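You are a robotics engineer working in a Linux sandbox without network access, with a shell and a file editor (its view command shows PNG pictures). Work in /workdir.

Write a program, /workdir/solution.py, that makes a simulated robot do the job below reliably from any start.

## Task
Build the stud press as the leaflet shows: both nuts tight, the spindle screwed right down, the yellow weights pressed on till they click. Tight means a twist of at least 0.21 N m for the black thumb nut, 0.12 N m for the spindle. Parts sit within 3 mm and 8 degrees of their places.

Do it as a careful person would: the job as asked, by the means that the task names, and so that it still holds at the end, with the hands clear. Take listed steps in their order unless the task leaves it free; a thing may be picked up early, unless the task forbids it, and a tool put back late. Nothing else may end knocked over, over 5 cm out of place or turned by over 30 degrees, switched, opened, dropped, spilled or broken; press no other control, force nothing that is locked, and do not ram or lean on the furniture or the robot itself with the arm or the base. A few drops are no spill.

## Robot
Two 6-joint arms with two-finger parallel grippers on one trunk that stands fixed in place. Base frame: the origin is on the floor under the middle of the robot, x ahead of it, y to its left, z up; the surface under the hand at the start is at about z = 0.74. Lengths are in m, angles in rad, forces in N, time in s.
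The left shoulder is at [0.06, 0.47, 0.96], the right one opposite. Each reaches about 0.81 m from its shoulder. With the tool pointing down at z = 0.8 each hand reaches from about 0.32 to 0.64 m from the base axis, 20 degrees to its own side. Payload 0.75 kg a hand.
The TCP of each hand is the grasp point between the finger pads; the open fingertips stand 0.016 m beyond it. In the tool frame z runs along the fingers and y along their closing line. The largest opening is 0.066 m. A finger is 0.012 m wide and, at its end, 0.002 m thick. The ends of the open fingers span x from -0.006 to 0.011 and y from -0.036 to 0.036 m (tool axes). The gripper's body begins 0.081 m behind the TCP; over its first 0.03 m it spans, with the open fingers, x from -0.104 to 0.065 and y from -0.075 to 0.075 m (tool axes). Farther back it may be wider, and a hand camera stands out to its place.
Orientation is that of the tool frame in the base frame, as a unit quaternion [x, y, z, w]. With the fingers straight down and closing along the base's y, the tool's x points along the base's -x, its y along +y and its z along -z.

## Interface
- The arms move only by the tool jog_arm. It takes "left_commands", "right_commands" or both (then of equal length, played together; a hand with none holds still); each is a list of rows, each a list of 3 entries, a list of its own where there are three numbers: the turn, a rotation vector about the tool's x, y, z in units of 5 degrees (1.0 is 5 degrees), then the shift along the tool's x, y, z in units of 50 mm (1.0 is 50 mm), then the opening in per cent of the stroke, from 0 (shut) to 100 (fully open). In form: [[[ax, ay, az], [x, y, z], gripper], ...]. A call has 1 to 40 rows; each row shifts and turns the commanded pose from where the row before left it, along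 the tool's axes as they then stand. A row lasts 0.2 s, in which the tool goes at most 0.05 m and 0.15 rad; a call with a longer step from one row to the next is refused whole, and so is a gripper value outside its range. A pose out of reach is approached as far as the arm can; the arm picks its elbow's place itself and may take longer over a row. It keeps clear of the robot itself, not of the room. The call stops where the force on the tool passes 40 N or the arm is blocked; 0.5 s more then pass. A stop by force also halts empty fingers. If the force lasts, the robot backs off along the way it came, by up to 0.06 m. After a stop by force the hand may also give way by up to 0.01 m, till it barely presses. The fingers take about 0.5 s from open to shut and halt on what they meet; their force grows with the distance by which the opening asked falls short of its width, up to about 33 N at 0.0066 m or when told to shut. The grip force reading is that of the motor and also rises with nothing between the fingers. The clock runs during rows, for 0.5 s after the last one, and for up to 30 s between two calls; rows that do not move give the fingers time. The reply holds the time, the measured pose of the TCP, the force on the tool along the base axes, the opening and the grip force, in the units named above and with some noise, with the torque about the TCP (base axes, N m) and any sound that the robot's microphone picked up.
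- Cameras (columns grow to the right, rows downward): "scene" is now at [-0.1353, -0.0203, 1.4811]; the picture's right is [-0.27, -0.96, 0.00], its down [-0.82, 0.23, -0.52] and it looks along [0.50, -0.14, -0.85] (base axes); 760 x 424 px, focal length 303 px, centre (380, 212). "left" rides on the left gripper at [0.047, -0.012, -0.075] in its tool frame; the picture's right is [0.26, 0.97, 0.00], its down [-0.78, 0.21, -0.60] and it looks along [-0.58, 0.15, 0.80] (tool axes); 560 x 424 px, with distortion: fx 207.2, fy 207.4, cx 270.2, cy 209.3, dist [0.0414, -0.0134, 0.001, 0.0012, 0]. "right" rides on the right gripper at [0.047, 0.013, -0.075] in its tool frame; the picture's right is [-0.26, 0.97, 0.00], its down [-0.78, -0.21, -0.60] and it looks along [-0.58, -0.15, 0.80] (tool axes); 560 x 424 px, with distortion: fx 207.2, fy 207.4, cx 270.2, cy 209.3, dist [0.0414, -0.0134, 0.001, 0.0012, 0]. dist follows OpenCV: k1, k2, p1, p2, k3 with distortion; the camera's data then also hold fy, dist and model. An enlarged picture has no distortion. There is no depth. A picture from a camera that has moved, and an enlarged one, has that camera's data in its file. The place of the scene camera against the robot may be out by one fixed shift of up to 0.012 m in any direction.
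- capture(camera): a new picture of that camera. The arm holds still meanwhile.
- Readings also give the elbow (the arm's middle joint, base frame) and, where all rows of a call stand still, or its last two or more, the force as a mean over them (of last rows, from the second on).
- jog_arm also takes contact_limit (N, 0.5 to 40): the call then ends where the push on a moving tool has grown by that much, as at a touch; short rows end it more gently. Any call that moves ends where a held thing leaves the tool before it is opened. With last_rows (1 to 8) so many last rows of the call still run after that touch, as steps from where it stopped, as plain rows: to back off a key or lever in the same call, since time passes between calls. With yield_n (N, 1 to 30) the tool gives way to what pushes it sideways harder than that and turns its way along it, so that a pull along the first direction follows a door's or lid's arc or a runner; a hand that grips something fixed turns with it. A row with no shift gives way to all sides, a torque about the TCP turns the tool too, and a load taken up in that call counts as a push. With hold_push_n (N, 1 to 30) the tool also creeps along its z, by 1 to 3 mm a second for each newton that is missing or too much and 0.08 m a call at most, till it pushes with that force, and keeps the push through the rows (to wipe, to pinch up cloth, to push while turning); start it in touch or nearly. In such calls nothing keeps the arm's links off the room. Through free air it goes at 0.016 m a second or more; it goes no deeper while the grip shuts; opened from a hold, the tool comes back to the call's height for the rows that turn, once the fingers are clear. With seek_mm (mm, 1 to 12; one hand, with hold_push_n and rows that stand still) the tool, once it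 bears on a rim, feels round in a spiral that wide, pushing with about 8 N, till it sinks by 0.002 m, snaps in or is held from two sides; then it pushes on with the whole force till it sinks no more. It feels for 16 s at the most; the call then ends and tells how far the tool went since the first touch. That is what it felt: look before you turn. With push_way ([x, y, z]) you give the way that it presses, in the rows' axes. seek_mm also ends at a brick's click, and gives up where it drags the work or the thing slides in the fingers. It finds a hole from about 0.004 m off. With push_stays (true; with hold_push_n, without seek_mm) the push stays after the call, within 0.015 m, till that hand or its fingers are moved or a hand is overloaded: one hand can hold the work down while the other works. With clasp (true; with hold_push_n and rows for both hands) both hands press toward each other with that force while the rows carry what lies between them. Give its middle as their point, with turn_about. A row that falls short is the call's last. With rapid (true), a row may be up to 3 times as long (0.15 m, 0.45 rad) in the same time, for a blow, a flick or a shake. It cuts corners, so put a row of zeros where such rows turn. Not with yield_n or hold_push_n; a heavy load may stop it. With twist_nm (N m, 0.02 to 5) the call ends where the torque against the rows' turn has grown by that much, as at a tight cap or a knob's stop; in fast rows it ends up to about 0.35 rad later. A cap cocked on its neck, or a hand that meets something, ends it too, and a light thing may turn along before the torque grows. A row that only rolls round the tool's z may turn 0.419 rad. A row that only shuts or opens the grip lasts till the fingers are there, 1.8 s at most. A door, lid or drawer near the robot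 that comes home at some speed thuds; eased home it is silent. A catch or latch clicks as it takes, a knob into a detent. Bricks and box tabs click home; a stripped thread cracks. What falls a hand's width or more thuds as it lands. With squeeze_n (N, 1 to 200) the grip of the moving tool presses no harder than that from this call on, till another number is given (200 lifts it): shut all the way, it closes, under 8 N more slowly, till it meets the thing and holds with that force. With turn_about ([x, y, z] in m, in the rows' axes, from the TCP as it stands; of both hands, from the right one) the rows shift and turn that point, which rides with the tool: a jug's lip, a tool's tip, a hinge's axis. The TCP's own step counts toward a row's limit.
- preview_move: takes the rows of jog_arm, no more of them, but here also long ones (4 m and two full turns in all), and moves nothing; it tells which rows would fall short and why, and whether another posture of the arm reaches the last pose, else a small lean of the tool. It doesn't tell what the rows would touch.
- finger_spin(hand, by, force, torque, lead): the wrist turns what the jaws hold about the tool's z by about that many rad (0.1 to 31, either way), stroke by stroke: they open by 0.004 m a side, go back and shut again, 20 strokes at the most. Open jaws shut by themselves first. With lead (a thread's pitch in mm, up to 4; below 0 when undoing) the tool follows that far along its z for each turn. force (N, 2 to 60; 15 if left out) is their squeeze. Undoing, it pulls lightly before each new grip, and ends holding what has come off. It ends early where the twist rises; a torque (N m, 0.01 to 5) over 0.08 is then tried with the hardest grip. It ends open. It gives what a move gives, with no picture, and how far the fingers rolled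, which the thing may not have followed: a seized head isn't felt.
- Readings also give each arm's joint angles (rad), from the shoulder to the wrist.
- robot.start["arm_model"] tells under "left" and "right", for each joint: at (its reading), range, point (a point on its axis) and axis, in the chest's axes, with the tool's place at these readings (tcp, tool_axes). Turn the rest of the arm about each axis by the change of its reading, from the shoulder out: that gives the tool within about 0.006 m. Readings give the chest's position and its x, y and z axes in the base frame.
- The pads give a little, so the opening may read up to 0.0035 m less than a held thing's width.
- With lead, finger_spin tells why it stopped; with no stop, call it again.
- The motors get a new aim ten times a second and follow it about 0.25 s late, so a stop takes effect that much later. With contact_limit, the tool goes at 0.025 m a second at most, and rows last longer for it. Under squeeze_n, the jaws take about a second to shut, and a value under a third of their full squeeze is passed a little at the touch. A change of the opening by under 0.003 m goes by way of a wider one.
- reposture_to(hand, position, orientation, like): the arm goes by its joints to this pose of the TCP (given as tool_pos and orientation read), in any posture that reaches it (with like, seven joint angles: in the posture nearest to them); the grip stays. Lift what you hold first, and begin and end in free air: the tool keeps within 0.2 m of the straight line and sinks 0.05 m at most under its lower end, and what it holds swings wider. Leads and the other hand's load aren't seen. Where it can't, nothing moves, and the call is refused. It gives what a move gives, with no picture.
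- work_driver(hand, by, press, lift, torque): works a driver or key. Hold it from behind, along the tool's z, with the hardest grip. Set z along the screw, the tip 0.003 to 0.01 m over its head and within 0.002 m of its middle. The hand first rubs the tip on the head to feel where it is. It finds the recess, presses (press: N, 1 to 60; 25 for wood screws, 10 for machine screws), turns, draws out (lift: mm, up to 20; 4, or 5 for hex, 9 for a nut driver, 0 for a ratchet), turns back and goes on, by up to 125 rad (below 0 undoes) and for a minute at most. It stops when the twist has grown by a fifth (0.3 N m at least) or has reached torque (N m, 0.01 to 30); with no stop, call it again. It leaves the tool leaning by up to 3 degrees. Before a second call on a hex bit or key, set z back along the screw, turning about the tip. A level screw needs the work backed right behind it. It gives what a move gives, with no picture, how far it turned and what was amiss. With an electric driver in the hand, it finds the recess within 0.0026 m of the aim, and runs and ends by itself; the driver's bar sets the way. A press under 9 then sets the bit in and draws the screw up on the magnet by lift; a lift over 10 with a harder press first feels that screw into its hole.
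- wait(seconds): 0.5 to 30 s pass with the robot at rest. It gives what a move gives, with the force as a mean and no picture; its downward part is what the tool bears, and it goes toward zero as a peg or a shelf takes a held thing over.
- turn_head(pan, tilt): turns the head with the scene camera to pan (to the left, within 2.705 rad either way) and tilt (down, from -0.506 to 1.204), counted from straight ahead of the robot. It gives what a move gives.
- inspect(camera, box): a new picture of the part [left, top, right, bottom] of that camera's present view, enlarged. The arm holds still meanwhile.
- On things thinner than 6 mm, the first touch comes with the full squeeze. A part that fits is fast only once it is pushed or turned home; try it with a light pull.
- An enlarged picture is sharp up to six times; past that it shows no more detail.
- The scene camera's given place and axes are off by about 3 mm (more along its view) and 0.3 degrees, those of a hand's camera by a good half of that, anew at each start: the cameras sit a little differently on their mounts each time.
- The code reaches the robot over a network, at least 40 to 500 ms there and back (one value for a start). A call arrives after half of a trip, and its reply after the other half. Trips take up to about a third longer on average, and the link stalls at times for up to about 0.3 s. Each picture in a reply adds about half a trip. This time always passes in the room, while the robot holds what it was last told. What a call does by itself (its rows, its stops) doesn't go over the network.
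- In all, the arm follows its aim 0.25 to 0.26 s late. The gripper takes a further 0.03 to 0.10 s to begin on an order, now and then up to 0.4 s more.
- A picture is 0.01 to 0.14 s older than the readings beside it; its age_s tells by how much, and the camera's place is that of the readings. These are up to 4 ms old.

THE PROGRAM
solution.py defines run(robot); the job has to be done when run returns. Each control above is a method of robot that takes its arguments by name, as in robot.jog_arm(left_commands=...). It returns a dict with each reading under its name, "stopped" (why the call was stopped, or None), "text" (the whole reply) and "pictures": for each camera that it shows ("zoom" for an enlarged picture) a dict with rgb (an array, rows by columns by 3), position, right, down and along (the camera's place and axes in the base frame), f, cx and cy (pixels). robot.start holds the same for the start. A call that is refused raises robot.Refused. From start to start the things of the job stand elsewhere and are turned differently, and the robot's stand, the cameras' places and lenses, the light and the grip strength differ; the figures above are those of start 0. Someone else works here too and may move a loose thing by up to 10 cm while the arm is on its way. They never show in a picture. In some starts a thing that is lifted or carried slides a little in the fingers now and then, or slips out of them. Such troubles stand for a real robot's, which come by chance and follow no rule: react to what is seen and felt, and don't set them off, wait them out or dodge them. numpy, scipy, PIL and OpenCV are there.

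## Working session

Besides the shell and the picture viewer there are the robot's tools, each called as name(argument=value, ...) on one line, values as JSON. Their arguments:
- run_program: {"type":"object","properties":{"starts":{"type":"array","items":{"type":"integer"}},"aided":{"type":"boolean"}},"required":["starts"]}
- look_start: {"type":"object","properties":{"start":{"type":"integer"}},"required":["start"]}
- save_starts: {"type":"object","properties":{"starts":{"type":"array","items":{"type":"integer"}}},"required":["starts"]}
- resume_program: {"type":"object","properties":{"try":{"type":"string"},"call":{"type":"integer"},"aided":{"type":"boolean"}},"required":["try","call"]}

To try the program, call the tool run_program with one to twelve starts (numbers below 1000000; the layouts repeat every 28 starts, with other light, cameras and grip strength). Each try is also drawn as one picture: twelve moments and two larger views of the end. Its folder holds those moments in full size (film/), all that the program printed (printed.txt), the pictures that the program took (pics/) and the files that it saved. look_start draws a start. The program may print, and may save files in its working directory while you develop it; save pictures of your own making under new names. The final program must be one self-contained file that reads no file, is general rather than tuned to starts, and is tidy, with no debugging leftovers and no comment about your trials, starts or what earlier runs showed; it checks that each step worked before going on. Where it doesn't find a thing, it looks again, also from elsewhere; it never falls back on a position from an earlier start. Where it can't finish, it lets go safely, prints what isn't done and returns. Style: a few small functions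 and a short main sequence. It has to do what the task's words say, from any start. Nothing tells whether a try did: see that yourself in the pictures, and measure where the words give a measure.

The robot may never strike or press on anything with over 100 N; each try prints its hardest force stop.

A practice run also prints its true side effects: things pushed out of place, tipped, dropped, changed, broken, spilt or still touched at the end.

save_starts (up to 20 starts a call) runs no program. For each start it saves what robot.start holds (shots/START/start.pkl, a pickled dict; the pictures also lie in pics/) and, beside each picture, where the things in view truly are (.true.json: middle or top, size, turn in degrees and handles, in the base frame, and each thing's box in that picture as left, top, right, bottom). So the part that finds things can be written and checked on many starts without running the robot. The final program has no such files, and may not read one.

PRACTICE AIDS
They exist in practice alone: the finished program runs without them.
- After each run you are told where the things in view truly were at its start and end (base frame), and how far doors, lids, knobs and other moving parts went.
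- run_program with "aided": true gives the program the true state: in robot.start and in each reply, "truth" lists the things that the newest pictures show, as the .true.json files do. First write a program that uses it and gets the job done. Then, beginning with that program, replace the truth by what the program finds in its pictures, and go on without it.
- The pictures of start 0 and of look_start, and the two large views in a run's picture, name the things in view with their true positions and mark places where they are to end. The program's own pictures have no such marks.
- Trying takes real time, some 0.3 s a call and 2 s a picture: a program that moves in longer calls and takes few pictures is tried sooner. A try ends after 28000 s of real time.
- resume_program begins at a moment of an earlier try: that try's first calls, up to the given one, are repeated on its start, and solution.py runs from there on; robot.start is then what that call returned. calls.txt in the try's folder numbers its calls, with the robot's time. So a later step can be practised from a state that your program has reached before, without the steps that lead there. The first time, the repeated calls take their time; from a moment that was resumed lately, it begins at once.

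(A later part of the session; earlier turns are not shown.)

```bash
cd /workdir && cat src/a_math.py src/b_view.py src/c_shape.py
```

```text
"""Builds the stud press of the leaflet with both arms.

The grain of the bench, mapped once by the scene camera, is the reference by which the hand
cameras find where the hands truly are. Parts are found by colour, measured by fitting their
edges, and looked at again before each grip, in the fingers, and after each fitting.
"""
import itertools
from functools import cached_property, lru_cache

import cv2
import numpy as np
from scipy.optimize import least_squares
from scipy.spatial import ConvexHull
from scipy.stats import qmc

cv2.setNumThreads(1)
MM = 0.001
DEG = np.pi / 180
BENCH = 0.74
EX, EY, EZ = np.eye(3)


class Trouble(Exception):
    """A step did not work."""


# ---------------------------------------------------------------- poses (4 x 4 matrices)

def rot(vector):
    return cv2.Rodrigues(np.asarray(vector, float))[0]


def rotvec(R):
    skew = np.array([R[2, 1] - R[1, 2], R[0, 2] - R[2, 0], R[1, 0] - R[0, 1]]) / 2
    sine, cosine = np.linalg.norm(skew), (np.trace(R) - 1) / 2
    if cosine < -0.9:
        return cv2.Rodrigues(np.ascontiguousarray(R))[0].ravel()
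    return skew * (np.arctan2(sine, cosine) / sine if sine > 1e-9 else 1)


def pose(position=(0, 0, 0), R=None):
    T = np.eye(4)
    T[:3, 3] = position
    if R is not None:
        T[:3, :3] = R
    return T


def turned(axis, angle):
    return pose(R=rot(np.asarray(axis) * angle))


def upright(x, y, z=BENCH, yaw=0.0):
    return pose((x, y, z), rot(EZ * yaw))


def inverse(T):
    return pose(-T[:3, :3].T @ T[:3, 3], T[:3, :3].T)


def carry(T, points):
    return np.asarray(points) @ T[:3, :3].T + T[:3, 3]


def nudged(T, step):
    """T shifted by step[:3] and turned by step[3:] about its own origin, in base axes."""
    return pose(T[:3, 3] + step[:3], rot(step[3:]) @ T[:3, :3])


def difference(A, B):
    """The step that takes B to A."""
    return np.r_[A[:3, 3] - B[:3, 3], rotvec(A[:3, :3] @ B[:3, :3].T)]


def raised(T, height):
    return pose(T[:3, 3] + EZ * height, T[:3, :3])


def unit(v):
    return v / np.maximum(np.linalg.norm(v, axis=-1, keepdims=True), 1e-12)


def norm(v):
    return float(np.linalg.norm(v))


def heading(T):
    return float(np.arctan2(T[1, 0], T[0, 0]))


def lean(T):
    return float(np.arccos(np.clip(T[2, 2], -1, 1)))


def wrapped(angle, period=2 * np.pi):
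    return (angle + period / 2) % period - period / 2


def square_axes(columns):
    u, _, vt = np.linalg.svd(np.column_stack(columns))
    return u @ vt


def from_quaternion(q):
    q = np.asarray(q, float)
    return rot(unit(q[:3]) * 2 * np.arctan2(norm(q[:3]), q[3]))


def pointing_down(position, yaw=0.0, tilt=(0, 0)):
    """A tool pose with the fingers down, then leant by the horizontal rotation vector tilt."""
    return pose(position, rot([*tilt, 0]) @ rot(EZ * yaw) @ np.diag([-1.0, 1, -1]))


# ---------------------------------------------------------------- pictures and the bench map

COLOURS = {  # ranges of the logarithms of red / green, blue / green, blue / red and brightness
    "green": (-0.12, 0.085, -0.12, 0.075, -1, 1, -2, 0.6),
    "shade": (-0.12, 0.2, -0.12, 0.2, -1, 1, -2, -0.22),
    "blue": (-0.6, 0.2, 0.13, 1.2, 0.12, 2, -2, 0.5),
    "red": (0.45, 3, -0.35, 0.4, -3, 0, -2, 1),
    "yellow": (0.1, 0.55, -3, -0.4, -3, -0.6, -0.45, 1.5),
    "brass": (0.11, 0.6, -0.9, 0.06, -1.3, -0.1, -2, 0.8),
    "wood": (0.22, 0.55, -0.3, 0.03, -0.8, -0.25, -0.8, 0.8),
    "black": (0.06, 0.3, 0.05, 0.33, -0.16, 0.17, -3, -0.05),
    "steel": (0.06, 0.33, 0.04, 0.3, -0.22, 0.13, -1.1, 1.5),
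    "white": (-0.1, 0.33, -0.08, 0.33, -0.35, 0.3, 0.3, 2),
}


class View:
    """A picture with its lens and its camera pose T."""

    def __init__(self, picture):
        self.picture, self.rgb = picture, np.ascontiguousarray(picture["rgb"])
        self.T = pose(picture["position"], square_axes([picture[k] for k in ("right", "down", "along")]))
        self.focal = np.array([picture["f"], picture.get("fy", picture["f"])])
        self.centre = np.array([picture["cx"], picture["cy"]])
        self.dist = np.array(picture.get("dist", np.zeros(5)), float)
        self.size = np.array(self.rgb.shape[1::-1])
        self.blocked = np.zeros(self.rgb.shape[:2], np.uint8)

    @property
    def eye(self):
        return self.T[:3, 3]

    @cached_property
    def tone(self):
        return np.log(blur(self.rgb.astype(np.float32), 0.6) + 20)

    @cached_property
    def bench_tone(self):
        pixels = self.project(np.mgrid[0.27:0.6:0.01, -0.42:0.36:0.01, BENCH:1].reshape(3, -1).T)
        tones = sample(self.tone, pixels[self.shows(pixels)])
        return np.median(tones - tones[:, 1:2], 0) + np.median(tones[:, 1])

    @cached_property
    def green(self):
        r, g, b = cv2.split(blur(self.tone, 1) - self.bench_tone)
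        return ((abs(r - g) < 0.09) & (abs(b - g) < 0.09) & (g > -1) & (self.blocked == 0)).astype(np.uint8)

    @cached_property
    def light(self):
        """The bench's brightness round each eighth pixel."""
        green, width = self.green[::8, ::8].astype(np.float32), self.focal[0] / 100
        light = (self.tone[::8, ::8] - self.bench_tone).mean(-1) * green
        return (blur(light, width) + 0.03 * light.sum() / (green.sum() + 1)) / (blur(green, width) + 0.03)

    def tinted(self, pixels, colours):
        """Whether the pixels show one of the colours, judged against the bench's own."""
        r, g, b = np.moveaxis(sample(self.tone, pixels) - self.bench_tone, -1, 0)
        tint = np.stack([r - g, b - g, b - r, (r + g + b) / 3 - sample(self.light, pixels / 8)], -1)
        found = [((tint > COLOURS[c][::2]) & (tint < COLOURS[c][1::2])).all(-1) for c in colours]
        return np.any(found, 0) & self.shows(pixels)

    def project(self, points):
        local = (np.asarray(points) - self.eye) @ self.T[:3, :3]
        depth = np.maximum(local[..., 2], 1e-4)
        x, y = (np.clip(local[..., k] / depth, -1.6, 1.6) for k in (0, 1))
        if self.dist.any():
            k1, k2, p1, p2, k3 = self.dist
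            r2 = x * x + y * y
            gain = 1 + r2 * (k1 + r2 * (k2 + r2 * k3))
            x, y = (x * gain + 2 * p1 * x * y + p2 * (r2 + 2 * x * x),
                    y * gain + 2 * p2 * x * y + p1 * (r2 + 2 * y * y))
        return np.stack([x, y], -1) * self.focal + self.centre

    def shows(self, pixels, margin=2):
        inside = ((pixels >= margin) & (pixels <= self.size - 1 - margin)).all(-1)
        return inside & (sample(self.blocked, pixels, cv2.INTER_NEAREST) == 0)


def sample(image, pixels, method=cv2.INTER_LINEAR):
    pixels = np.asarray(pixels, np.float32)
    if pixels.size == 0:
        return np.zeros(pixels.shape[:-1] + image.shape[2:], image.dtype)
    where = pixels if pixels.ndim == 3 else pixels.reshape(1, -1, 2)
    return cv2.remap(image, where, None, method, borderMode=cv2.BORDER_REPLICATE).reshape(pixels.shape[:-1] + image.shape[2:])


def blur(image, sigma):
    return cv2.GaussianBlur(image, (0, 0), sigma)


def on_bench(T, rays):
    """Where rays (camera axes) from the camera pose T meet the bench."""
    rays = rays @ T[:3, :3].T
    return T[:3, 3] + rays * (BENCH - T[2, 3]) / rays[..., 2:]


def peak_offset(a, b, c):
    return 0.5 * (a - c) / np.minimum(a - 2 * b + c, -1e-9)


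class BenchMap:
    """The grain of the bench top, at one cell a millimetre."""
    CORNER, CELLS, PATCH = np.array([0.15, -0.68]), (660, 1300), 17

    def __init__(self, view):
        self.grain, self.bare = self.flatten(view, tuple(slice(0, n) for n in self.CELLS))

    def point(self, row, column):
        return np.stack([self.CORNER[0] + row * MM, self.CORNER[1] + column * MM, BENCH + 0 * row], -1)

    def cell(self, point):
        return np.round((np.asarray(point)[..., :2] - self.CORNER) / MM).astype(int)

    def window(self, point, reach):
        return tuple(slice(int(np.clip(c - reach / MM, 0, n - 9)), int(np.clip(c + reach / MM, 9, n)))
                     for c, n in zip(self.cell(point), self.CELLS))

    def flatten(self, view, window):
        pixels = view.project(self.point(*np.mgrid[window]))
        mask = sample(cv2.erode(view.green, np.ones((5, 5), np.uint8), borderValue=0), pixels, cv2.INTER_NEAREST)
        mask = (mask & view.shows(pixels)).astype(np.float32)
        shade = sample(np.log(view.rgb.sum(-1, dtype=np.float32) + 10), pixels)

        def mean(values, sigma):
            return blur(values * mask, sigma) / (blur(mask, sigma) + 1e-6)

        grain = (mean(shade, 0.9) - mean(shade, 3.5)) * mask
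        return grain / np.sqrt(mean(grain * grain, 8) + 1e-5), mask

    def matches(self, view, search):
        """Rays of the view (camera axes) and the points of the map that they show."""
        window = self.window(view.eye, min(1.5 * (view.eye[2] - BENCH), 0.36))
        grain, mask = self.flatten(view, window)
        half, wide = self.PATCH, self.PATCH + search
        usable = cv2.blur(mask * self.bare[window], (2 * half + 1,) * 2)[half:-half:12, half:-half:12] > 0.6
        spots = np.argwhere(usable) * 12 + half
        seen, mapped = [], []
        for i, j in spots[::len(spots) // 150 + 1]:
            row, column = i + window[0].start, j + window[1].start
            if min(row, column, self.CELLS[0] - 1 - row, self.CELLS[1] - 1 - column) < wide:
                continue
            fit = cv2.matchTemplate(self.grain[row - wide:row + wide + 1, column - wide:column + wide + 1],
                                    grain[i - half:i + half + 1, j - half:j + half + 1], cv2.TM_CCOEFF_NORMED)
            _, best, _, (b, a) = cv2.minMaxLoc(fit)
            if best > 0.4 and 0 < min(a, b) and max(a, b) < 2 * search:
                shift = [a + peak_offset(*fit[a - 1:a + 2, b]) - search,
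                         b + peak_offset(*fit[a, b - 1:b + 2]) - search, 0]
                seen.append(self.point(row, column))
                mapped.append(seen[-1] + np.array(shift) * MM)
        if len(seen) < 15:
            return None
        seen, mapped = np.array(seen, float), np.array(mapped, float)
        _, agree = cv2.findHomography(seen[:, :2] / MM, mapped[:, :2] / MM, cv2.RANSAC, 1 + search / 40)
        if agree is None or agree.sum() < max(15, 0.3 * len(seen)):
            return None
        agree = agree.ravel() > 0
        return carry(inverse(view.T), seen[agree]), mapped[agree]

    def locate(self, view, searches):
        """Corrects the view's pose by the grain and gives the matches, or None if too few show."""
        for search in searches:
            found = self.matches(view, search)
            if found is None:
                return None
            rays, points = found
            trust = np.r_[[1 / MM] * 3, [4 / DEG] * 3] * (0.5 if search < 10 else 0.005)
            step = least_squares(
                lambda s: np.r_[(on_bench(nudged(view.T, s), rays) - points)[:, :2].ravel() / MM, s * trust],
                np.zeros(6), x_scale=MM, loss="soft_l1", f_scale=0.4, max_nfev=8).x
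            view.T = nudged(view.T, step)
        return found


def stitched(wide, tiles):
    """One view, five times as fine as the wide one, from enlarged pictures of the same camera."""
    spans = [np.array([wide.centre + (corner - tile.centre) * wide.focal / tile.focal
                       for corner in (np.zeros(2), tile.size - 1)]) * 5 for tile in tiles]
    origin = np.min(spans, (0, 1))
    size = tuple((np.max(spans, (0, 1)) - origin).astype(int) + 1)
    view = View(dict(wide.picture, rgb=np.zeros((*size[::-1], 3), np.uint8)))
    view.T, view.focal, view.centre = wide.T, 5 * wide.focal, 5 * wide.centre - origin

    def placed(source, image):
        scale = view.focal / source.focal
        warp = np.column_stack([np.diag(scale), view.centre - scale * source.centre])
        return cv2.warpAffine(image.astype(np.float32), warp, size)

    coarse, total, weights = placed(wide, wide.rgb), 0, 0
    for tile in tiles:
        inside = cv2.distanceTransform(np.pad(np.ones(tile.rgb.shape[:2], np.uint8), 1), cv2.DIST_C, 3)[1:-1, 1:-1]
        weight, rgb = placed(tile, np.clip(inside - 1, 0, 15))[..., None], placed(tile, tile.rgb)
        total, weights = total + weight * rgb * (weight * coarse).sum((0, 1)) / (weight * rgb).sum((0, 1)), weights + weight
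    view.rgb = np.where(weights > 0, total / np.maximum(weights, 1e-6), coarse).clip(0, 255).astype(np.uint8)
    view.bench_tone = wide.bench_tone
    return view


# ---------------------------------------------------------------- shapes, and fitting them to pictures

FAR = 25 * MM


def ring(radius, count):
    angles = np.arange(count) * 2 * np.pi / count
    return radius * np.column_stack([np.cos(angles), np.sin(angles), np.zeros(count)])


def spaced(a, b, step):
    count = int(norm(b - a) / step) + 1
    return a + (b - a) * (np.arange(count)[:, None] + 0.5) / count


class Solid:
    """A convex body, given by its corners (in mm)."""

    def __init__(self, corners):
        self.corners = np.asarray(corners, float) * MM
        hull = ConvexHull(self.corners)
        self.planes = np.unique(hull.equations.round(7), axis=0)
        self.ridges = [self.corners[np.delete(hull.simplices[k], j)] for k, j in np.argwhere(hull.neighbors >= 0)
                       if hull.neighbors[k, j] > k
                       and hull.equations[k, :3] @ hull.equations[hull.neighbors[k, j], :3] < 0.99]
        self.edge_points = [spaced(a, b, 2 * MM) for a, b in self.ridges]

    def outline(self, eye):
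        return [(points, np.tile(unit(b - a), (len(points), 1)))
                for points, (a, b) in zip(self.edge_points, self.ridges)]

    def filling(self):
        """Points spread through the body, a little inside it."""
        low, high = self.corners.min(0), self.corners.max(0)
        points = low + (high - low) * qmc.Halton(3, scramble=False).random(int(np.sort(high - low)[1:].prod() / 12e-6) + 9)
        return points[(points @ self.planes[:, :3].T + self.planes[:, 3]).max(-1) < -0.8 * MM]

    def hides(self, points, eye):
        at_points = points @ self.planes[:, :3].T + self.planes[:, 3] + 0.15 * MM
        at_eye = self.planes[:, :3] @ eye + self.planes[:, 3] + 0.15 * MM
        crossing = at_points / (at_points - at_eye + 1e-12)
        enter = np.where(at_points > at_eye, crossing, 0).max(-1).clip(0)
        leave = np.where(at_points < at_eye, crossing, 1).min(-1).clip(None, 1)
        return enter < leave


def brick(length, width, low, high, x=0, y=0):
    return Solid([(x + a * length / 2, y + b * width / 2, z) for a in (-1, 1) for b in (-1, 1) for z in (low, high)])


def circle(centre, radius):
    points = ring(radius, max(16, int(2 * np.pi * radius / (1.5 * MM))))
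    return centre + points, unit(np.cross(EZ, points))


class Round(Solid):
    """An upright cylinder whose top edge may be bevelled."""

    def __init__(self, diameter, low, high, x=0, y=0, bevel=0.0, sunk=False):
        super().__init__(np.vstack([ring(diameter / 2, 12) + (x, y, z) for z in (low, high - bevel)]
                                   + [ring(diameter / 2 - bevel, 12) + (x, y, high)]))
        self.radius, self.ends = diameter / 2 * MM, np.array([(x, y, low), (x, y, high - bevel)]) * MM
        self.circles = [circle(self.ends[1] + EZ * bevel * MM, self.radius - bevel * MM)]
        self.circles += [] if sunk else [circle(self.ends[0], self.radius)]

    def outline(self, eye):
        toward = (eye - self.ends[0]) * (1, 1, 0)
        if norm(toward) < 1.5 * self.radius:
            return self.circles
        angle, line = np.arccos(self.radius / norm(toward)), spaced(*self.ends, 1.5 * MM)
        return self.circles + [(line + rot(EZ * a) @ unit(toward) * self.radius, np.tile(EZ, (len(line), 1)))
                               for a in (angle, -angle)]


class Ball(Solid):
    def __init__(self, diameter, height):
        self.radius, self.centre = diameter / 2 * MM, EZ * height * MM
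        levels = np.linspace(-height, diameter / 2 - 0.5, 6)
        super().__init__(np.vstack([ring(np.sqrt(diameter ** 2 / 4 - z * z), 10) + EZ * (height + z) for z in levels]))

    def outline(self, eye):
        toward, sine = unit(eye - self.centre), self.radius / norm(eye - self.centre)
        across = unit(np.cross(toward, (0.6, 0.8, 0.001)))
        axes = np.array([across, np.cross(toward, across), toward])
        points, tangents = circle(EZ * self.radius * sine, self.radius * np.sqrt(1 - sine * sine))
        points = self.centre + points @ axes
        return [(points[points[:, 2] > 0], (tangents @ axes)[points[:, 2] > 0])]


class Shape:
    """A rigid thing: convex solids, and rims (diameter, height, x, y in mm) of holes in their top faces."""

    def __init__(self, *solids, rims=()):
        self.solids = solids
        self.rims = [circle(np.array([x, y, z]) * MM, d / 2 * MM) for d, z, x, y in rims]
        self.corners = np.vstack([solid.corners for solid in solids])
        self.low, self.high = self.corners.min(0), self.corners.max(0)
        self.middle = (self.low + self.high) / 2
        self.radius = np.linalg.norm(self.corners - self.middle, axis=1).max()
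        self.skin = np.vstack([self.corners] + [points[::2] for solid in solids for points in solid.edge_points])
        self.planes = np.vstack([solid.planes for solid in solids])
        self.firsts = np.cumsum([0] + [len(solid.planes) for solid in solids[:-1]])

    @cached_property
    def filling(self):
        points = np.vstack([solid.filling() for solid in self.solids])
        return points[np.linspace(0, len(points) - 1, min(len(points), 110)).astype(int)]

    def distances(self, points):
        return np.maximum.reduceat(points @ self.planes[:, :3].T + self.planes[:, 3], self.firsts, 1).min(1)

    def distance(self, points):
        near = ((points > self.low - FAR) & (points < self.high + FAR)).all(1)
        return self.distances(points[near]).min(initial=FAR)

    def hides(self, T, points, eye):
        points, eye = carry(inverse(T), points), carry(inverse(T), eye)
        hidden = np.zeros(len(points), bool)
        near = np.linalg.norm(np.cross(unit(points - eye), self.middle - eye), axis=1) < self.radius
        if near.any():
            hidden[near] = np.any([solid.hides(points[near], eye) for solid in self.solids], 0)
        return hidden

    def outline(self, T, view, others=()):
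        """The points of the edges that the view shows, and their directions, in base axes."""
        eye = carry(inverse(T), view.eye)
        edges = self.rims + [edge for solid in self.solids for edge in solid.outline(eye)]
        points, tangents = carry(T, np.vstack([e[0] for e in edges])), np.vstack([e[1] for e in edges]) @ T[:3, :3].T
        keep = view.shows(view.project(points), 3) & (np.linalg.norm(np.cross(tangents, unit(points - view.eye)), axis=1) > 0.2)
        for shape, place in [(self, T), *others]:
            keep[keep] = ~shape.hides(place, points[keep], view.eye)
        return points[keep], tangents[keep]


def clearance(shape, T, other, U):
    """The gap between two shapes, FAR at the most and below 0 where they overlap."""
    between = inverse(T) @ U
    middle = carry(between, other.middle)
    if norm(middle - middle.clip(shape.low, shape.high)) > other.radius + FAR:
        return FAR
    return min(shape.distance(carry(between, other.skin)), other.distance(carry(inverse(between), shape.skin)))


class Edges:
    """How sharply a view changes across the outline of a shape, at steps along each normal."""
    STEP = 0.5

    def __init__(self, shape, T, view, others, reach):
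        points, tangents = shape.outline(T, view, others)
        points, tangents = points[::len(points) // 250 + 1], tangents[::len(points) // 250 + 1]
        pixels = view.project(points)
        along = unit(view.project(points + tangents * 1e-4) - pixels)
        normals = along[:, ::-1] * (1, -1)
        slopes = np.column_stack([((view.project(points + axis * 1e-4) - pixels) * normals).sum(1) / 1e-4
                                  for axis in np.eye(3)])
        self.slopes = np.hstack([slopes, np.cross(points - T[:3, 3], slopes)])
        self.scale = np.linalg.norm(slopes, axis=1)
        half = int((reach * np.median(self.scale) if len(points) else 0) / self.STEP) + 8
        self.offsets = np.arange(-half, half + 1) * self.STEP
        spots = pixels[:, None] + normals[:, None] * self.offsets[:, None]
        change = sum(sample(view.tone, spots + (along * side + normals * 0.7)[:, None])
                     - sample(view.tone, spots + (along * side - normals * 0.7)[:, None]) for side in (-1, 0, 1))
        self.change = np.linalg.norm(change, axis=-1) / 3 * view.shows(spots)
        self.strength = self.change / (self.change + 0.15)

    def scores(self, steps, tolerance):
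        index = np.rint((steps @ self.slopes.T - self.offsets[0]) / self.STEP).astype(int)
        width = int(tolerance * np.median(self.scale) / self.STEP) * 2 + 3
        wide = cv2.blur(cv2.dilate(self.strength, np.ones((1, width), np.uint8)), (width - 2, 1))
        return wide[np.arange(len(wide)), index.clip(0, len(self.offsets) - 1)].sum(1)

    def nearest(self, step, spread):
        """For each point the offset of the best edge near where step puts it, and that edge's strength."""
        a, b, c = self.change[:, :-2], self.change[:, 1:-1], self.change[:, 2:]
        peaks = self.offsets[1:-1] + peak_offset(a, b, c).clip(-0.5, 0.5) * self.STEP
        width = np.hypot(spread * self.scale, 0.5)[:, None]
        merit = (self.strength[:, 1:-1] * ((b >= a) & (b > c))
                 * np.exp(-0.5 * ((peaks - (self.slopes @ step)[:, None]) / width) ** 2))
        best = np.arange(len(merit)), merit.argmax(1)
        return peaks[best], merit[best]


def spreads(xy, z=0.0, tilt=0.0, yaw=0.0):
    """How far a pose may be off, in mm and degrees."""
    return np.diag([xy * MM, xy * MM, z * MM, tilt * DEG, tilt * DEG, yaw * DEG])


@lru_cache(maxsize=None)
def scatter(dimensions):
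    return 2 * qmc.Halton(dimensions, scramble=False).random(100 * dimensions) - 1


def fit(shape, T, views, spread, others=(), rounds=3):
    """The pose near T (within the columns of spread) whose edges the views show best, and how well (0 to 1)."""
    spread = spread[:, abs(spread).sum(0) > 0]
    amounts, start, quality = np.zeros(spread.shape[1]), T, 0.0
    for turn in range(rounds):
        size = 0.3 ** turn
        reach = size * (abs(spread[:3]).max() + abs(spread[3:]).max() * shape.radius) * 1.5
        edges = [e for e in (Edges(shape, T, view, others, reach) for view in views) if len(e.slopes) > 3]
        if not edges:
            return T, 0.0
        slopes, step = np.vstack([e.slopes for e in edges]) @ spread, np.zeros(len(amounts))
        for part in (1, 0.5, 0.25) if turn < 2 else ():
            trials = np.vstack([step, step + size * part * scatter(len(step))])
            step = trials[sum(e.scores(trials @ spread.T, reach * part / 16) for e in edges).argmax()]
        for width in np.array([1, 0.6, 0.35, 0.25]) * max(reach / 12, 0.7 * MM):
            offsets, weights = np.hstack([e.nearest(spread @ step, width) for e in edges])
            pull = slopes.T * weights ** 2 / 4
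            step = np.linalg.solve(pull @ slopes + np.eye(len(step)), pull @ offsets - amounts)
        amounts, quality = amounts + step, float(weights.mean())
        T = nudged(start, spread @ amounts)
    return T, quality
```

```bash
cd /workdir && cat src/d_parts.py src/e_arm.py src/f_calib.py
```

```text
# ---------------------------------------------------------------- the parts (mm, z up from each part's foot)

POST, PIN, PIN_ROW, ARM_PIN = 58, 26, 44, 48
DECK, SHOULDER, POST_TOP = 21.5, 121, 154
SIDES = (-1, 1)
SHAPES = {
    "bed": Shape(brick(169.5, 107.5, 0, DECK, 0, 6),
                 *[solid for s in SIDES for solid in (Round(13.7, DECK, SHOULDER, s * POST, bevel=1),
                                                      Round(7.8, SHOULDER, POST_TOP, s * POST, bevel=1, sunk=True),
                                                      Round(5.8, DECK, 33.5, s * PIN, PIN_ROW, bevel=1.5))],
                 rims=[(13.1, DECK, 0, 0)]),
    "anvil": Shape(Round(24, 11, 25, bevel=1), Round(12, 0, 11, sunk=True)),
    "fence": Shape(brick(84, 18, 0, 15.7), rims=[(7.5, 15.7, s * PIN, 0) for s in SIDES]),
    "spring": Shape(Round(26, 0, 45, bevel=1), rims=[(15.2, 45, 0, 0)]),
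    "bush": Shape(Round(26.7, 0, 4.5, bevel=0.5), Round(20, 4.5, 17, bevel=2), rims=[(14.8, 17, 0, 0)]),
    "ram plate": Shape(brick(151.5, 37.7, 0, 12), rims=[(13.1, 12, 0, 0)] + [(21.4, 12, s * POST, 0) for s in SIDES]),
    "punch": Shape(Round(22, 30, 50, bevel=1.5), Round(12, 0, 30, sunk=True)),
    "cross bar": Shape(brick(151.7, 31.8, 0, 14), Round(21.5, 12, 16, sunk=True),
                       rims=[(12.7, 16, 0, 0)] + [(9.2, 14, s * POST, 0) for s in SIDES]),
    "washer": Shape(Round(22, 0, 4, bevel=0.6), rims=[(9, 4, 0, 0)]),
    "nut": Shape(Round(27.6, 0, 14.3, bevel=0.7), rims=[(8.6, 14.3, 0, 0)]),
    "spindle": Shape(brick(115, 12, 63.5, 71), Round(21.5, 56.5, 74.5, bevel=1), Round(12, 0, 56.5, sunk=True),
                     *[Round(5.8, 71, 82.5, s * ARM_PIN, bevel=1.5) for s in SIDES]),
    "weight": Shape(Ball(29.8, 11.5)),
    "block": Shape(brick(210, 56, 0, 42), rims=[(13, 42, x, 0) for x in (-60, 25, 80)]),
    "rest": Shape(brick(100, 40, 0, 4.5)),
}
PAINT = {"bed": ["blue"], "anvil": ["black"], "fence": ["white"], "spring": ["red"], "bush": ["brass", "yellow"],
         "ram plate": ["white", "steel"], "punch": ["steel", "black", "white", "shade"], "cross bar": ["blue"], "washer": ["steel", "white"],
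         "nut": ["black"], "spindle": ["black", "steel"], "weight": ["yellow"], "block": ["wood"], "rest": ["wood", "brass"]}
TWICE = {"spring", "bush", "washer", "nut", "weight"}
BARS = {"fence", "ram plate", "cross bar"}
ROUND = TWICE | {"anvil", "punch"}

TIP = 16.5
HAND_BODY = [brick(43, 153, -99, -70), brick(24, 48, -89, -66, 52), brick(72, 46, -139, -91, -75),
             brick(20, 30, -113, -82, -30), brick(80, 60, -240, -99)]
FOREARM = Shape(Round(76, -35, 260))
PLINTH = Shape(brick(400, 1300, 500, 835, -15))


@lru_cache(maxsize=None)
def hand_shape(gap, short=0):
    """The gripper in tool axes, with its fingers gap mm apart and short mm taken off their tips."""
    sections = [(TIP - short, -2.5, 9.5, 0, 2), (-36, -20, 20, 4, 22), (-49, -25, 28, 5, 26), (-58, -28, 30, 6, 27),
                (-70, -21, 21, 7, 27)]
    fingers = [Solid([(x, side * (gap / 2 + y), z) for z, x0, x1, y0, y1 in part for x in (x0, x1) for y in (y0, y1)])
               for side in SIDES for part in (sections[:2], sections[1:])]
    return Shape(*fingers, *HAND_BODY)


# ---------------------------------------------------------------- the arms

JOINTS = [0, 1, 3, 4, 5, 6]
DEAD_BAND = np.array([6.5, 12, 10, 3, 3.5, 6]) * 1e-3
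SAG = np.array([0, -17, -12, 0, 1.5, 0]) * 1e-3
STROKE = 0.066


class Arm:
    """One arm: its kinematics, their calibration, and moves that allow for the joints' friction."""

    def __init__(self, robot, name):
        self.robot, self.name, self.side = robot, name, 1 if name == "left" else -1
        model, chest = robot.start["arm_model"][name], np.array(robot.start["chest position"])
        self.rest, self.limits = (np.array(model[k])[JOINTS] for k in ("at", "range"))
        self.axes = unit(np.array(model["axis"])[JOINTS])
        self.points = np.array(model["point"])[JOINTS] + chest
        self.rest_tool = pose(model["tcp"] + chest, square_axes(model["tool_axes"]))
        self.read_mount = inverse(self.rest_tool) @ View(robot.start["pictures"][name]).T
        self.mount, self.offsets, self.fix = self.read_mount, np.zeros(6), np.eye(4)
        self.lag, self.opening, self.bench_tone = SAG.copy(), STROKE, None
        self.load, self.load_pose = None, None
        self.note(robot.start)

    def chain(self, q):
        """The tool pose at the joint angles q, with each joint's axis and a point on it."""
        R, t, axes, points = np.eye(3), np.zeros(3), np.empty((6, 3)), np.empty((6, 3))
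        for k in range(6):
            axes[k], points[k] = R @ self.axes[k], R @ self.points[k] + t
            R = R @ rot(self.axes[k] * (q[k] - self.rest[k]))
            t = points[k] - R @ self.points[k]
        return pose(t, R) @ self.rest_tool, axes, points

    def jacobian(self, q):
        T, axes, points = self.chain(q)
        return T, np.vstack([np.cross(axes, T[:3, 3] - points).T, axes.T])

    def tool_at(self, q):
        return self.fix @ self.chain(q + self.offsets)[0]

    @property
    def tool(self):
        return self.tool_at(self.q)

    def joints_for(self, T, q, stretch=0.985):
        """The readings near q that put the tool at T, or None if it is out of easy reach."""
        if self.stretch(T) > stretch:
            return None
        T = inverse(self.fix) @ T
        for _ in range(25):
            now, J = self.jacobian(q + self.offsets)
            step = np.linalg.solve(J.T @ J + 1e-6 * np.eye(6), J.T @ difference(T, now))
            q = q + step / max(1, abs(step).max() / 0.5)
            if abs(step).max() < 2e-4:
                q[5] = wrapped(q[5])
                inside = (q > self.limits[:, 0] + 0.06) & (q < self.limits[:, 1] - 0.06)
                return q if inside.all() and q[4] > 0.2 else None
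        return None

    def posture(self, T):
        """The readings that put the tool at T in the arm's usual posture, or None."""
        q, out = np.array([0, 0.5, 1.1, 0, 1.4, 0]), self.outreach(T)
        if self.stretch(T) > 0.985 or norm(out[:2]) < 0.17:
            return None
        for k, now in ((0, lambda U: self.outreach(U)), (5, lambda U: U[:3, 0])):
            U, axes, _ = self.chain(q)
            q[k] = np.arctan2(np.cross(now(U), now(T)) @ axes[k], np.cross(now(U), axes[k]) @ np.cross(now(T), axes[k]))
        return self.joints_for(T, q)

    def outreach(self, T):
        """From the shoulder to the wrist, with the tool at T."""
        return carry(inverse(self.fix) @ T @ inverse(self.rest_tool), self.points[4]) - self.points[1]

    def stretch(self, T):
        return norm(self.outreach(T)) / self.span

    def drawn_in(self, T):
        """T, moved toward the shoulder as far as it takes to reach it."""
        out = self.outreach(T)
        excess = norm(out[:2]) - np.sqrt((0.975 * self.span) ** 2 - out[2] ** 2)
        return pose(T[:3, 3] - unit(out * (1, 1, 0)) * max(excess, 0), T[:3, :3])

    def bodies(self, q, gap):
        """The shapes of hand, forearm and load, with their poses."""
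        T, (_, _, points) = self.tool_at(q), self.chain(q + self.offsets)
        along = unit(points[3] - points[4])
        across = unit(np.cross(EZ, along))
        found = [(hand_shape(round(gap / MM), 3), T), (FOREARM, pose(points[4], np.column_stack([across, np.cross(along, across), along])))]
        return found + ([(self.load.shape, T @ self.load_pose)] if self.load else [])

    @property
    def span(self):
        return norm(self.points[2] - self.points[1]) + norm(self.points[4] - self.points[2])

    def joints_behind(self, T, q, turn_noise):
        """Joint readings q, sharpened by the tool pose T that was read with them."""
        now, J = self.jacobian(q)
        weights = np.r_[[1 / 6e-5] * 3, [1 / turn_noise] * 3][:, None] ** 2
        return q + np.linalg.solve(J.T @ (weights * J) + np.eye(6) / 6e-4 ** 2,
                                   (weights * J).T @ difference(T, now))

    def note(self, reply):
        self.reply = reply
        read = pose(self.read("tool_pos"), from_quaternion(self.read("orientation")))
        self.q = self.joints_behind(read, self.read("joint angles")[JOINTS], 7e-4)
        self.gap = float(self.read("finger_gap"))
        return reply

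    def read(self, what):
        return np.array(self.reply[f"{self.name}_{what}"])

    def play(self, rows, **options):
        percent = float(np.clip(100 * self.opening / STROKE, 0, 100))
        rows = [[list(turn / (5 * DEG)), list(shift / 0.05), percent] for turn, shift in rows]
        return self.note(self.robot.jog_arm(**{self.name + "_commands": rows}, **options))

    def stand(self, count=1, **options):
        return self.play([(np.zeros(3), np.zeros(3))] * count, **options)

    def follow(self, path, still=0, **options):
        """Goes through the joint readings in path, leading each joint by its dead band."""
        first, lag, way = self.q, self.lag, np.zeros(6)
        rows, aim, mark = [], self.chain(first + lag)[0], first
        for q in path:
            moving = abs(q - mark) > 6e-4
            way, mark = np.where(moving, np.sign(q - mark), way), np.where(moving, q, mark)
            lag = SAG + way * np.maximum(0.85 * DEAD_BAND, way * (lag - SAG))
            goal = self.chain(q + lag)[0]
            step = difference(goal, aim)
            count = int(max(norm(step[:3]) / 0.049, norm(step[3:]) / 0.149)) + 1
            for _ in range(count):
                rows.append((aim[:3, :3].T @ step[3:] / count, aim[:3, :3].T @ step[:3] / count))
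                aim = nudged(aim, step / count)
        rows += [(np.zeros(3), np.zeros(3))] * still
        for begin in range(0, len(rows), 40):
            if self.play(rows[begin:begin + 40], **options)["stopped"]:
                self.lag = SAG.copy()
                return False
        slid = way * (self.q - first) > 1.5e-3
        stuck = np.clip(path[-1] + lag - self.q - SAG, -2.5 * DEAD_BAND, 2.5 * DEAD_BAND)
        self.lag = SAG + np.where(slid, way * DEAD_BAND, stuck)
        return True

    def line(self, goal, q=None, stride=0.03, end=None):
        """Joint readings for a straight move of the tool from q to goal, or None."""
        q = self.q if q is None else q
        end = self.joints_for(goal, q) if end is None else end
        if end is None:
            return None
        start, first, path = self.tool_at(q)[:3, 3], q, []
        count = int(max(norm(goal[:3, 3] - start) / stride, abs(end - q)[[0, 3, 5]].max() / 0.11,
                        norm(difference(goal, self.tool_at(q))[3:]) / 0.11)) + 1
        for part in np.arange(1, count) / count:
            between = first + part * (end - first)
            q = self.joints_for(pose(start + part * (goal[:3, 3] - start), self.tool_at(between)[:3, :3]), between, 1)
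            if q is None:
                return None
            path.append(q)
        return path + [end]

    def move(self, goal, stride=0.03, **options):
        path = self.line(goal, stride=stride)
        if path is None:
            raise Trouble(f"the {self.name} hand can't reach there")
        return self.follow(path, **options)

    def settle(self, goal, across=0.4 * MM, along=1.0 * MM, turn=0.5 * DEG, tries=7):
        """Corrects until the tool is at goal; the light wrist joints take up the last of the error."""
        for _ in range(tries):
            error = difference(goal, self.tool)
            if norm(error[:2]) < across and abs(error[2]) < along and norm(error[3:]) < turn:
                return True
            J = self.jacobian(self.q)[1]
            scale = np.r_[across, across, along, turn, turn, turn]
            fine = np.r_[0, 0, 0, np.linalg.lstsq(J[:, 3:] / scale[:, None], error / scale, rcond=None)[0]]
            left = (error - J @ fine) / scale
            if max(norm(left[:2]), abs(left[2]), norm(left[3:])) < 0.8:
                self.follow([self.q + fine])
            elif not self.move(goal):
                return False
        return False

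    def grip(self, opening, **options):
        self.opening = opening
        return self.stand(**options)

    @property
    def shape(self):
        return hand_shape(round(self.gap / MM))

    def mask(self, view):
        for finger in self.shape.solids[:4]:
            pixels = view.project(carry(view.T @ inverse(self.mount), np.vstack(finger.edge_points)))
            cv2.fillConvexPoly(view.blocked, cv2.convexHull(pixels.round().astype(np.int32)), 1)
        view.blocked = cv2.dilate(view.blocked, np.ones((int(view.focal[0] / 80) * 2 + 3,) * 2, np.uint8))
        return view

    def snap(self):
        """A picture of the hand camera, posed by the calibrated arm."""
        view = View(self.robot.capture(camera=self.name)["pictures"][self.name])
        self.q = self.joints_behind(view.T @ inverse(self.read_mount), self.q, 1e-4)
        view.T = self.chain(self.q + self.offsets)[0] @ self.mount
        if self.bench_tone is not None:
            view.bench_tone = self.bench_tone
        return self.mask(view)

    def look(self, bench):
        """A picture of the hand camera, posed by the bench's grain, which also corrects the tool's pose."""
        view = self.snap()
        expected = view.T
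        if not bench.locate(view, [5]):
            view.T = self.fix @ expected
        self.fix = view.T @ inverse(expected)
        return view

    def zoom(self, view, point, radius):
        """An enlarged picture round a point, taken from where view was."""
        half = np.clip(radius * view.focal[0] / norm(point - view.eye) * 1.2, 36, 150) * np.array([4 / 3, 1])
        middle = np.clip(view.project(point), half, view.size - half)
        box = [int(v) for v in np.r_[middle - half, middle + half]]
        close = View(self.robot.inspect(camera=self.name, box=box)["pictures"]["zoom"])
        close.T = view.T
        return self.mask(close)


# ---------------------------------------------------------------- calibration

def scene_picture(robot, wide):
    """The bench as the scene camera shows it in enlarged pictures."""
    size, tiles = np.array([152, 85]), []
    top, bottom = wide.project([(0.75, 0, BENCH + 0.03), (0.2, 0, BENCH)])[:, 1]
    for row in np.linspace(top, bottom - size[1], int((bottom - top - 5) / (size[1] - 5)) + 1):
        x = on_bench(wide.T, np.r_[0, (row + size[1] - wide.centre[1]) / wide.focal[1], 1])[0]
        left, right = wide.project([(x + 0.05, 0.52, BENCH), (x + 0.05, -0.56, BENCH)])[:, 0]
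        for column in np.linspace(left, right - size[0], int((right - left - 5) / (size[0] - 5)) + 1):
            box = [int(v) for v in np.r_[column, row, (column, row) + size]]
            tiles.append(View(robot.inspect(camera="scene", box=box)["pictures"]["zoom"]))
    return stitched(wide, tiles)


def calibration_poses(arm):
    """Hand poses high over the bench that differ in place, roll and lean."""
    spots = [(0.33, 0.33, 0.00, 1.0, 0.0, 0.0), (0.43, 0.36, 0.00, -0.9, 0.0, -0.3),
             (0.44, 0.20, 0.02, -1.9, -0.3, -0.1), (0.33, 0.06, 0.00, -1.0, 0.0, 0.0),
             (0.31, 0.13, 0.01, 0.6, 0.35, 0.1), (0.36, 0.24, 0.02, 1.9, 0.0, 0.15)]
    s = arm.side
    return [pointing_down((x, s * y, BENCH + 0.21 + z), s * yaw, (s * a, b)) for x, y, z, yaw, a, b in spots]


def calibrate(arms, wide, shots):
    """Fits the scene camera's pose and each arm's joint offsets and camera mount to the shots."""
    spread = np.r_[[10 * MM] * 3, [0.3 * DEG] * 3,
                   np.tile(np.r_[[1 * DEG] * 3, [3 * DEG] * 3, [1.7 * MM] * 3, [0.17 * DEG] * 3], 2),
                   np.tile(np.r_[[0.2 * MM] * 3, [0.04 * DEG] * 3], len(shots))]
    pairs = [(rays[::len(rays) // 50 + 1], carry(inverse(wide.T), points)[::len(rays) // 50 + 1])
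             for _, _, rays, points in shots]

    def arm_terms(x, arm):
        terms = x[6 + 12 * arms.index(arm):]
        return terms[:6], nudged(arm.read_mount, terms[6:12])

    def misses(scaled):
        x, found = scaled * spread, [scaled]
        scene = nudged(wide.T, x[:6])
        for k, ((arm, q, _, _), (rays, scene_rays)) in enumerate(zip(shots, pairs)):
            offsets, mount = arm_terms(x, arm)
            camera = nudged(arm.chain(q + offsets)[0] @ mount, x[30 + 6 * k:36 + 6 * k])
            found.append((on_bench(camera, rays) - on_bench(scene, scene_rays))[:, :2].ravel() / (0.3 * MM))
        return np.concatenate(found)

    x = least_squares(misses, np.zeros(len(spread)), max_nfev=5, method="trf", x_scale=30.0).x * spread
    wide.T = nudged(wide.T, x[:6])
    for arm in arms:
        arm.offsets, arm.mount = arm_terms(x, arm)
```

```bash
cd /workdir && cat src/g_find.py src/h_cell.py
```

```text
# ---------------------------------------------------------------- finding things

class Thing:
    def __init__(self, kind, T, shape=None):
        self.kind, self.T, self.shape = kind, T, shape or SHAPES[kind]
        self.fitted = False

    @property
    def middle(self):
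        return carry(self.T, self.shape.middle)


def taken(points, view, things):
    """Whether known things hide the points, or lie behind them and explain the colour there."""
    found = np.zeros(len(points), bool)
    rays = points - view.eye
    behind = view.eye + rays * (BENCH - view.eye[2]) / np.minimum(rays[:, 2:], -0.01)
    for thing in things:
        inside = thing.shape.hides(thing.T, behind, view.eye)
        if inside.any() and thing.kind in PAINT:
            inside[inside] = (thing.shape.hides(thing.T, points[inside], view.eye)
                              | view.tinted(view.project(points[inside]), PAINT[thing.kind]))
        found |= inside
    return found


def coverage(kind, T, view, things):
    """The shares of a part at T that the view shows in its colour, and that it can show at all."""
    points = carry(T, SHAPES[kind].filling)
    pixels = view.project(points)
    free = view.shows(pixels) & ~taken(points, view, things)
    return (view.tinted(pixels, PAINT[kind]) & free).mean(), free.mean()


def plan_of(view, colours, step=2 * MM, height=0.0):
    """Cells of a level plane over the bench, and whether the view shows one of the colours there."""
    rows, columns = np.meshgrid(np.arange(0.17, 0.86, step), np.arange(-0.8, 0.72, step), indexing="ij")
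    cells = np.dstack([rows, columns, np.full(rows.shape, BENCH + height)])
    return cells, view.tinted(view.project(cells), colours).astype(np.uint8)


def patches(mask, width):
    """The parts of a mask that are at least so many cells wide, largest first."""
    wide = cv2.morphologyEx(mask, cv2.MORPH_OPEN, np.ones((width | 1,) * 2, np.uint8))
    _, labels, stats, _ = cv2.connectedComponentsWithStats(wide)
    return [labels == k + 1 for k in np.argsort(-stats[1:, cv2.CC_STAT_AREA])]


def obstacle(footprint, rise):
    outline = cv2.approxPolyDP(cv2.convexHull(footprint[:, :2].astype(np.float32)), 2 * MM, True)[:, 0]
    outline = np.column_stack([outline, np.full(len(outline), BENCH)])
    return Thing("obstacle", np.eye(4), Shape(Solid(np.vstack([outline, outline + rise]) / MM)))


def find_table(view):
    cells, green = plan_of(view, ["green"])
    top = cells[patches(green, 9)[0]]
    return obstacle(np.vstack([top, top * (0, 1, 1) + EX * top[:, 0].max()]), (0, 0, -0.2))


def inset(table, points):
    """How far inside the bench's outline the points lie."""
    return -table.shape.distances(points.reshape(-1, 3) * (1, 1, 0) + EZ * (BENCH - 0.1)).reshape(points.shape[:-1])


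def find_clutter(view, things, table, width):
    """Whatever else stands on the bench and is wider than width. The leaflets lean back as they rise."""
    cells, green = plan_of(view, ["green"])
    other = (green == 0) & (inset(table, cells) > 0) & view.shows(view.project(cells))
    other[other] = ~np.any([thing.shape.hides(thing.T, cells[other], view.eye) for thing in things], 0)
    return [obstacle(cells[cv2.dilate(patch.astype(np.uint8), None) > 0], (0.19, 0, 0.25) if patch.sum() > 4000 else (0, 0, 0.035))
            for patch in patches(cv2.medianBlur(other.astype(np.uint8), 5), int(width / (2 * MM)))]


def resting(kind, tip=0, roll=0):
    """The pose of a part on z = 0, tipped about its x and rolled about its shank by so many degrees."""
    shape, R = SHAPES[kind], rot(EX * tip * DEG) @ rot(EZ * roll * DEG)
    return pose(-R @ shape.filling.mean(0) * (1, 1, 0) - EZ * (shape.corners @ R[2]).min(), R)


def rests(kind):
    """The ways in which a part can lie."""
    ways = {"spindle": [(85, 0), (70, 20), (70, -20)], "punch": [(90, 0)]}.get(kind, [])
    return [resting(kind, *way) for way in [(0, 0), *ways]]


def seats(kind, things):
    """Places that hold a part off the bench."""
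    spots = {("anvil", "block"): [(80, 31)], ("spindle", "block"): [(-60, 6), (25, 6)],
             ("punch", "block"): [(25, 12), (-60, 12)], ("washer", "rest"): [(-28, 13), (28, 13)]}
    return [thing.T @ pose((x * MM, 0, z * MM)) for thing in things for x, z in spots.get((kind, thing.kind), [])]


def yaws(kind, T):
    if kind in ROUND and abs(T[2, 2]) > 0.99:
        return [0.0]
    return np.arange(0, 360 if lean(T) > 0.1 else 180, 10) * DEG


def peaks(values, places, apart, count):
    values, found = np.array(values, float), []
    while len(found) < count and values.max(initial=0) > max(0.1, 0.3 * values[found[:1]].sum()):
        found.append(values.argmax())
        values[np.linalg.norm(places - places[found[-1]], axis=1) < apart] = 0
    return found


def guesses(kind, view, things, table):
    """Rough poses at which the view shows a patch of a part's colour and form."""
    shape, found = SHAPES[kind], []
    step = np.clip(np.sort(shape.high - shape.low)[1] / 8, 2.5 * MM, 7 * MM) if kind != "spindle" else 3 * MM
    for rest in rests(kind):
        centre = carry(rest, shape.filling.mean(0))
        cells, tinted = plan_of(view, PAINT[kind], step, centre[2])
        tinted[tinted > 0] = ~taken(cells[tinted > 0], view, things)
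        solid = cv2.medianBlur(tinted & ~plan_of(view, ["green"], step, centre[2])[1], 3) & (inset(table, cells) > -0.01)
        spots = cells[cv2.dilate(solid, np.ones((7, 7), np.uint8)) > 0] * (1, 1, 0) + EZ * BENCH
        tinted = blur(tinted.astype(np.float32), 0.8)

        def shares(points):
            rays = spots[:, None] + points - view.eye
            points = view.eye + rays * (cells[0, 0, 2] - view.eye[2]) / rays[..., 2:]
            return sample(tinted, (points - cells[0, 0])[..., 1::-1] / step).mean(1)

        for yaw in yaws(kind, rest) if len(spots) else []:
            turn = turned(EZ, yaw) @ rest
            body = carry(turn, shape.filling[::2])
            halo = body + unit((body - centre) * (1, 1, 0)) @ rot(EZ * 0.8) * 4 * step
            scores = shares(body) - 0.7 * shares(halo)
            found += [(scores[k], pose(spots[k]) @ turn) for k in peaks(scores, spots, 6 * step, 12)]
    marks = np.array([carry(T, [shape.middle + axis * (shape.high - shape.low) / 2 for axis in (EZ, -EZ, EX * (kind not in ROUND))]).ravel() for _, T in found])
    return [found[k][1] for k in peaks([score for score, _ in found], marks, 6 * step, 50 if kind in ("punch", "spindle") else 12)]


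def slack(kind, T, size):
    """How a part near T may be placed otherwise, within size mm."""
    if lean(T) > 20 * DEG or kind == "spindle":
        return spreads(size, size / 2, size, 1.5 * size)
    return spreads(size, 0, 0, 0 if kind in ROUND else min(size, 8))


def judged(kind, T, views, things, size, rounds=3):
    """How sure it is that the views show the part near T, and its pose there."""
    near = [thing for thing in things if norm(thing.middle - T[:3, 3]) < thing.shape.radius + 0.25]
    T, quality = fit(SHAPES[kind], T, views, slack(kind, T, size), [(thing.shape, thing.T) for thing in near], rounds)
    share, free = np.sum([coverage(kind, T, view, near) for view in views], 0)
    return quality * min(1, share / (0.7 * free + 0.1)), T


def best(findings, count):
    return sorted(findings, key=lambda finding: -finding[0])[:count]


def find(kind, views, things, table):
    """The surest pose of a part of this kind that the first view shows, with how sure it is."""
    flips = [np.eye(4)] + [pose((0, y * MM, 0)) @ turned(EZ, np.pi) for y in {"bed": (0, 12), "block": (0,)}.get(kind, ())]
    first = 16 if SHAPES[kind].radius > 0.075 else 8

    def sifted(poses):
        found = [judged(kind, T, views, things, first, 1) for T in poses]
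        for count, size in ((6, first), (2, 4)):
            found = [judged(kind, T @ flip, views, things, size) for _, T in best(found, count) for flip in flips]
        return best(found + [(0, None)], 1)[0]

    seated = sifted([seat @ turned(EZ, yaw) for seat in seats(kind, things) for yaw in yaws(kind, seat)])
    return seated if seated[0] > 0.38 else best([seated, sifted(guesses(kind, views[0], things, table))], 1)[0]

# ---------------------------------------------------------------- the robot at its bench

SEARCH_ORDER = ["bed", "block", 70 * MM, "cross bar", "ram plate", "rest", "spring", "weight", "fence", 36 * MM,
                "anvil", "nut", "bush", "washer", "spindle", "punch", 14 * MM]
SURE = 0.3


class Cell:
    """The arms, the bench, and all that is known to stand on it."""

    def __init__(self, robot):
        self.robot, self.arms, self.things = robot, [Arm(robot, "left"), Arm(robot, "right")], []
        self.fixtures = [Thing("obstacle", np.eye(4), PLINTH)]

    def all(self, kind):
        return [thing for thing in self.things if thing.kind == kind]

    def other(self, arm):
        return self.arms[arm is self.arms[0]]

    @property
    def bed(self):
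        return self.all("bed")[0]

    def besides(self, *things):
        return [thing for thing in self.things if thing not in things]


def parking(arm):
    return pointing_down((0.24, arm.side * 0.47, 1.10))


def learn_bench(cell):
    """Maps the bench and calibrates cameras and arms against each other."""
    for arm in cell.arms:
        arm.move(parking(arm), stride=0.045)
    cell.robot.turn_head(pan=0, tilt=0.9)
    cell.wide = View(cell.robot.capture(camera="scene")["pictures"]["scene"])
    scene, shots = scene_picture(cell.robot, cell.wide), []
    bench = BenchMap(scene)
    for arm in cell.arms:
        tones = []
        for T in calibration_poses(arm):
            arm.move(T, stride=0.045, still=2)
            view = arm.snap()
            found = bench.locate(view, [45, 12, 5])
            if found:
                shots.append((arm, arm.q, *found))
                tones.append(view.bench_tone)
        arm.move(parking(arm), stride=0.045)
        if len(tones) < 3:
            raise Trouble(f"the {arm.name} hand's camera doesn't make out the bench")
        arm.bench_tone = np.median(tones, 0)
    calibrate(cell.arms, cell.wide, shots)
    cell.table = find_table(cell.wide)
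    cell.fixtures.append(cell.table)


def survey(cell):
    """Checks what is known against a new scene picture, and seeks the parts that are missing."""
    for arm in cell.arms:
        park(cell, arm)
    cell.scene = scene_picture(cell.robot, cell.wide)
    cell.bench = BenchMap(cell.scene)
    cell.things = [thing for thing in cell.things if thing.kind != "obstacle"]
    for thing in [thing for thing in cell.things if not thing.fitted]:
        others = cell.besides(thing)
        share, free = coverage(thing.kind, thing.T, cell.scene, others)
        if free > 0.4 and (share < 0.35 * free or judged(thing.kind, thing.T, [cell.scene], others, 2)[0] < 0.22):
            cell.things.remove(thing)
    for kind in SEARCH_ORDER:
        if kind not in SHAPES:
            cell.things += find_clutter(cell.scene, cell.things, cell.table, kind)
        while kind in SHAPES and len(cell.all(kind)) < 1 + (kind in TWICE):
            sure, T = find(kind, [cell.scene], cell.things, cell.table)
            if sure < SURE:
                break
            cell.things.append(Thing(kind, T))


# ---------------------------------------------------------------- moving among things

def gaps(cell, arm, q, gap, ignore=()):
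    """For each thing, how near the arm and its load come to it."""
    bodies = arm.bodies(q, gap)
    return np.array([min(clearance(shape, T, thing.shape, thing.T) for shape, T in bodies)
                     for thing in cell.besides(*ignore) + cell.fixtures])


def route(arm, end, height):
    """Joint readings for going up to a height, across, and down to the readings end."""
    legs, q = [], arm.q
    for foot in (arm.q, end):
        T = arm.tool_at(foot)
        T = arm.drawn_in(raised(T, height - T[2, 3])) if height > T[2, 3] + 1e-4 else T
        top = arm.joints_for(T, foot, 1)
        legs.append(None if top is None else arm.line(T, q, 0.035, top))
        if legs[-1] is None:
            return None
        q = top
    legs.append(arm.line(arm.tool_at(end), q, 0.025, end))
    return legs if legs[-1] else None


def travel(cell, arm, end):
    """Takes the arm to the readings end on the lowest clear route."""
    lowest, found = max(arm.tool[2, 3], arm.tool_at(end)[2, 3]), None
    for height in np.r_[lowest, np.arange(lowest + 0.025, BENCH + 0.33, 0.025)]:
        found = route(arm, end, height) or found
        if found and all(gaps(cell, arm, q, arm.opening).min() > 16 * MM for q in found[1][:-1][::-1]):
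            break
    if not found:
        raise Trouble(f"the {arm.name} arm finds no way there")
    up, across, down = found
    if not arm.follow(up + up[-1:] * (len(up) > 1) + across + across[-1:] * (len(down) > 1) + down, still=1):
        raise Trouble(f"the {arm.name} arm was stopped on its way: {arm.reply['stopped']}")


def park(cell, arm):
    if norm(difference(parking(arm), arm.tool)) > 0.1:
        travel(cell, arm, arm.posture(parking(arm)))


def strain(cell, arm, T, gap, way, ignore=(), limit=np.inf):
    """How awkward it is to hold the tool at T and to draw it back by the shift way; infinite if it can't be done."""
    back = pose(T[:3, 3] + way, T[:3, :3])
    cost = (max(arm.stretch(T), arm.stretch(back), 0.94) - 0.94) ** 2 / 0.03 ** 2 + 0.2 * (1 + T[0, 0])
    q = arm.posture(T) if T[2, 2] < -0.55 and cost < limit else None
    if q is None or arm.joints_for(back, q) is None:
        return np.inf
    cost += (q[5] / 3.5) ** 4 + (max(0.7 - q[4], 0) / 0.3) ** 2
    for part in (0, 0.5, 1):
        room = gaps(cell, arm, arm.joints_for(pose(T[:3, 3] + way * part, T[:3, :3]), q, 1), gap, ignore)
        cost += np.sum(np.maximum(11 * MM - room, 0) ** 2) / (6 * MM) ** 2 / (1 + 3 * part)
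        if room.min() < 2.5 * MM or cost > limit:
            return np.inf
    return cost


def easiest(options, cost_of, limit=np.inf):
    """The least cost under the limit, and its option; cost_of is told the cost to beat."""
    found = np.inf, None
    for option in options:
        cost = cost_of(option, limit)
        if cost < limit:
            found, limit = (cost, option), cost - 0.05
    return found
```

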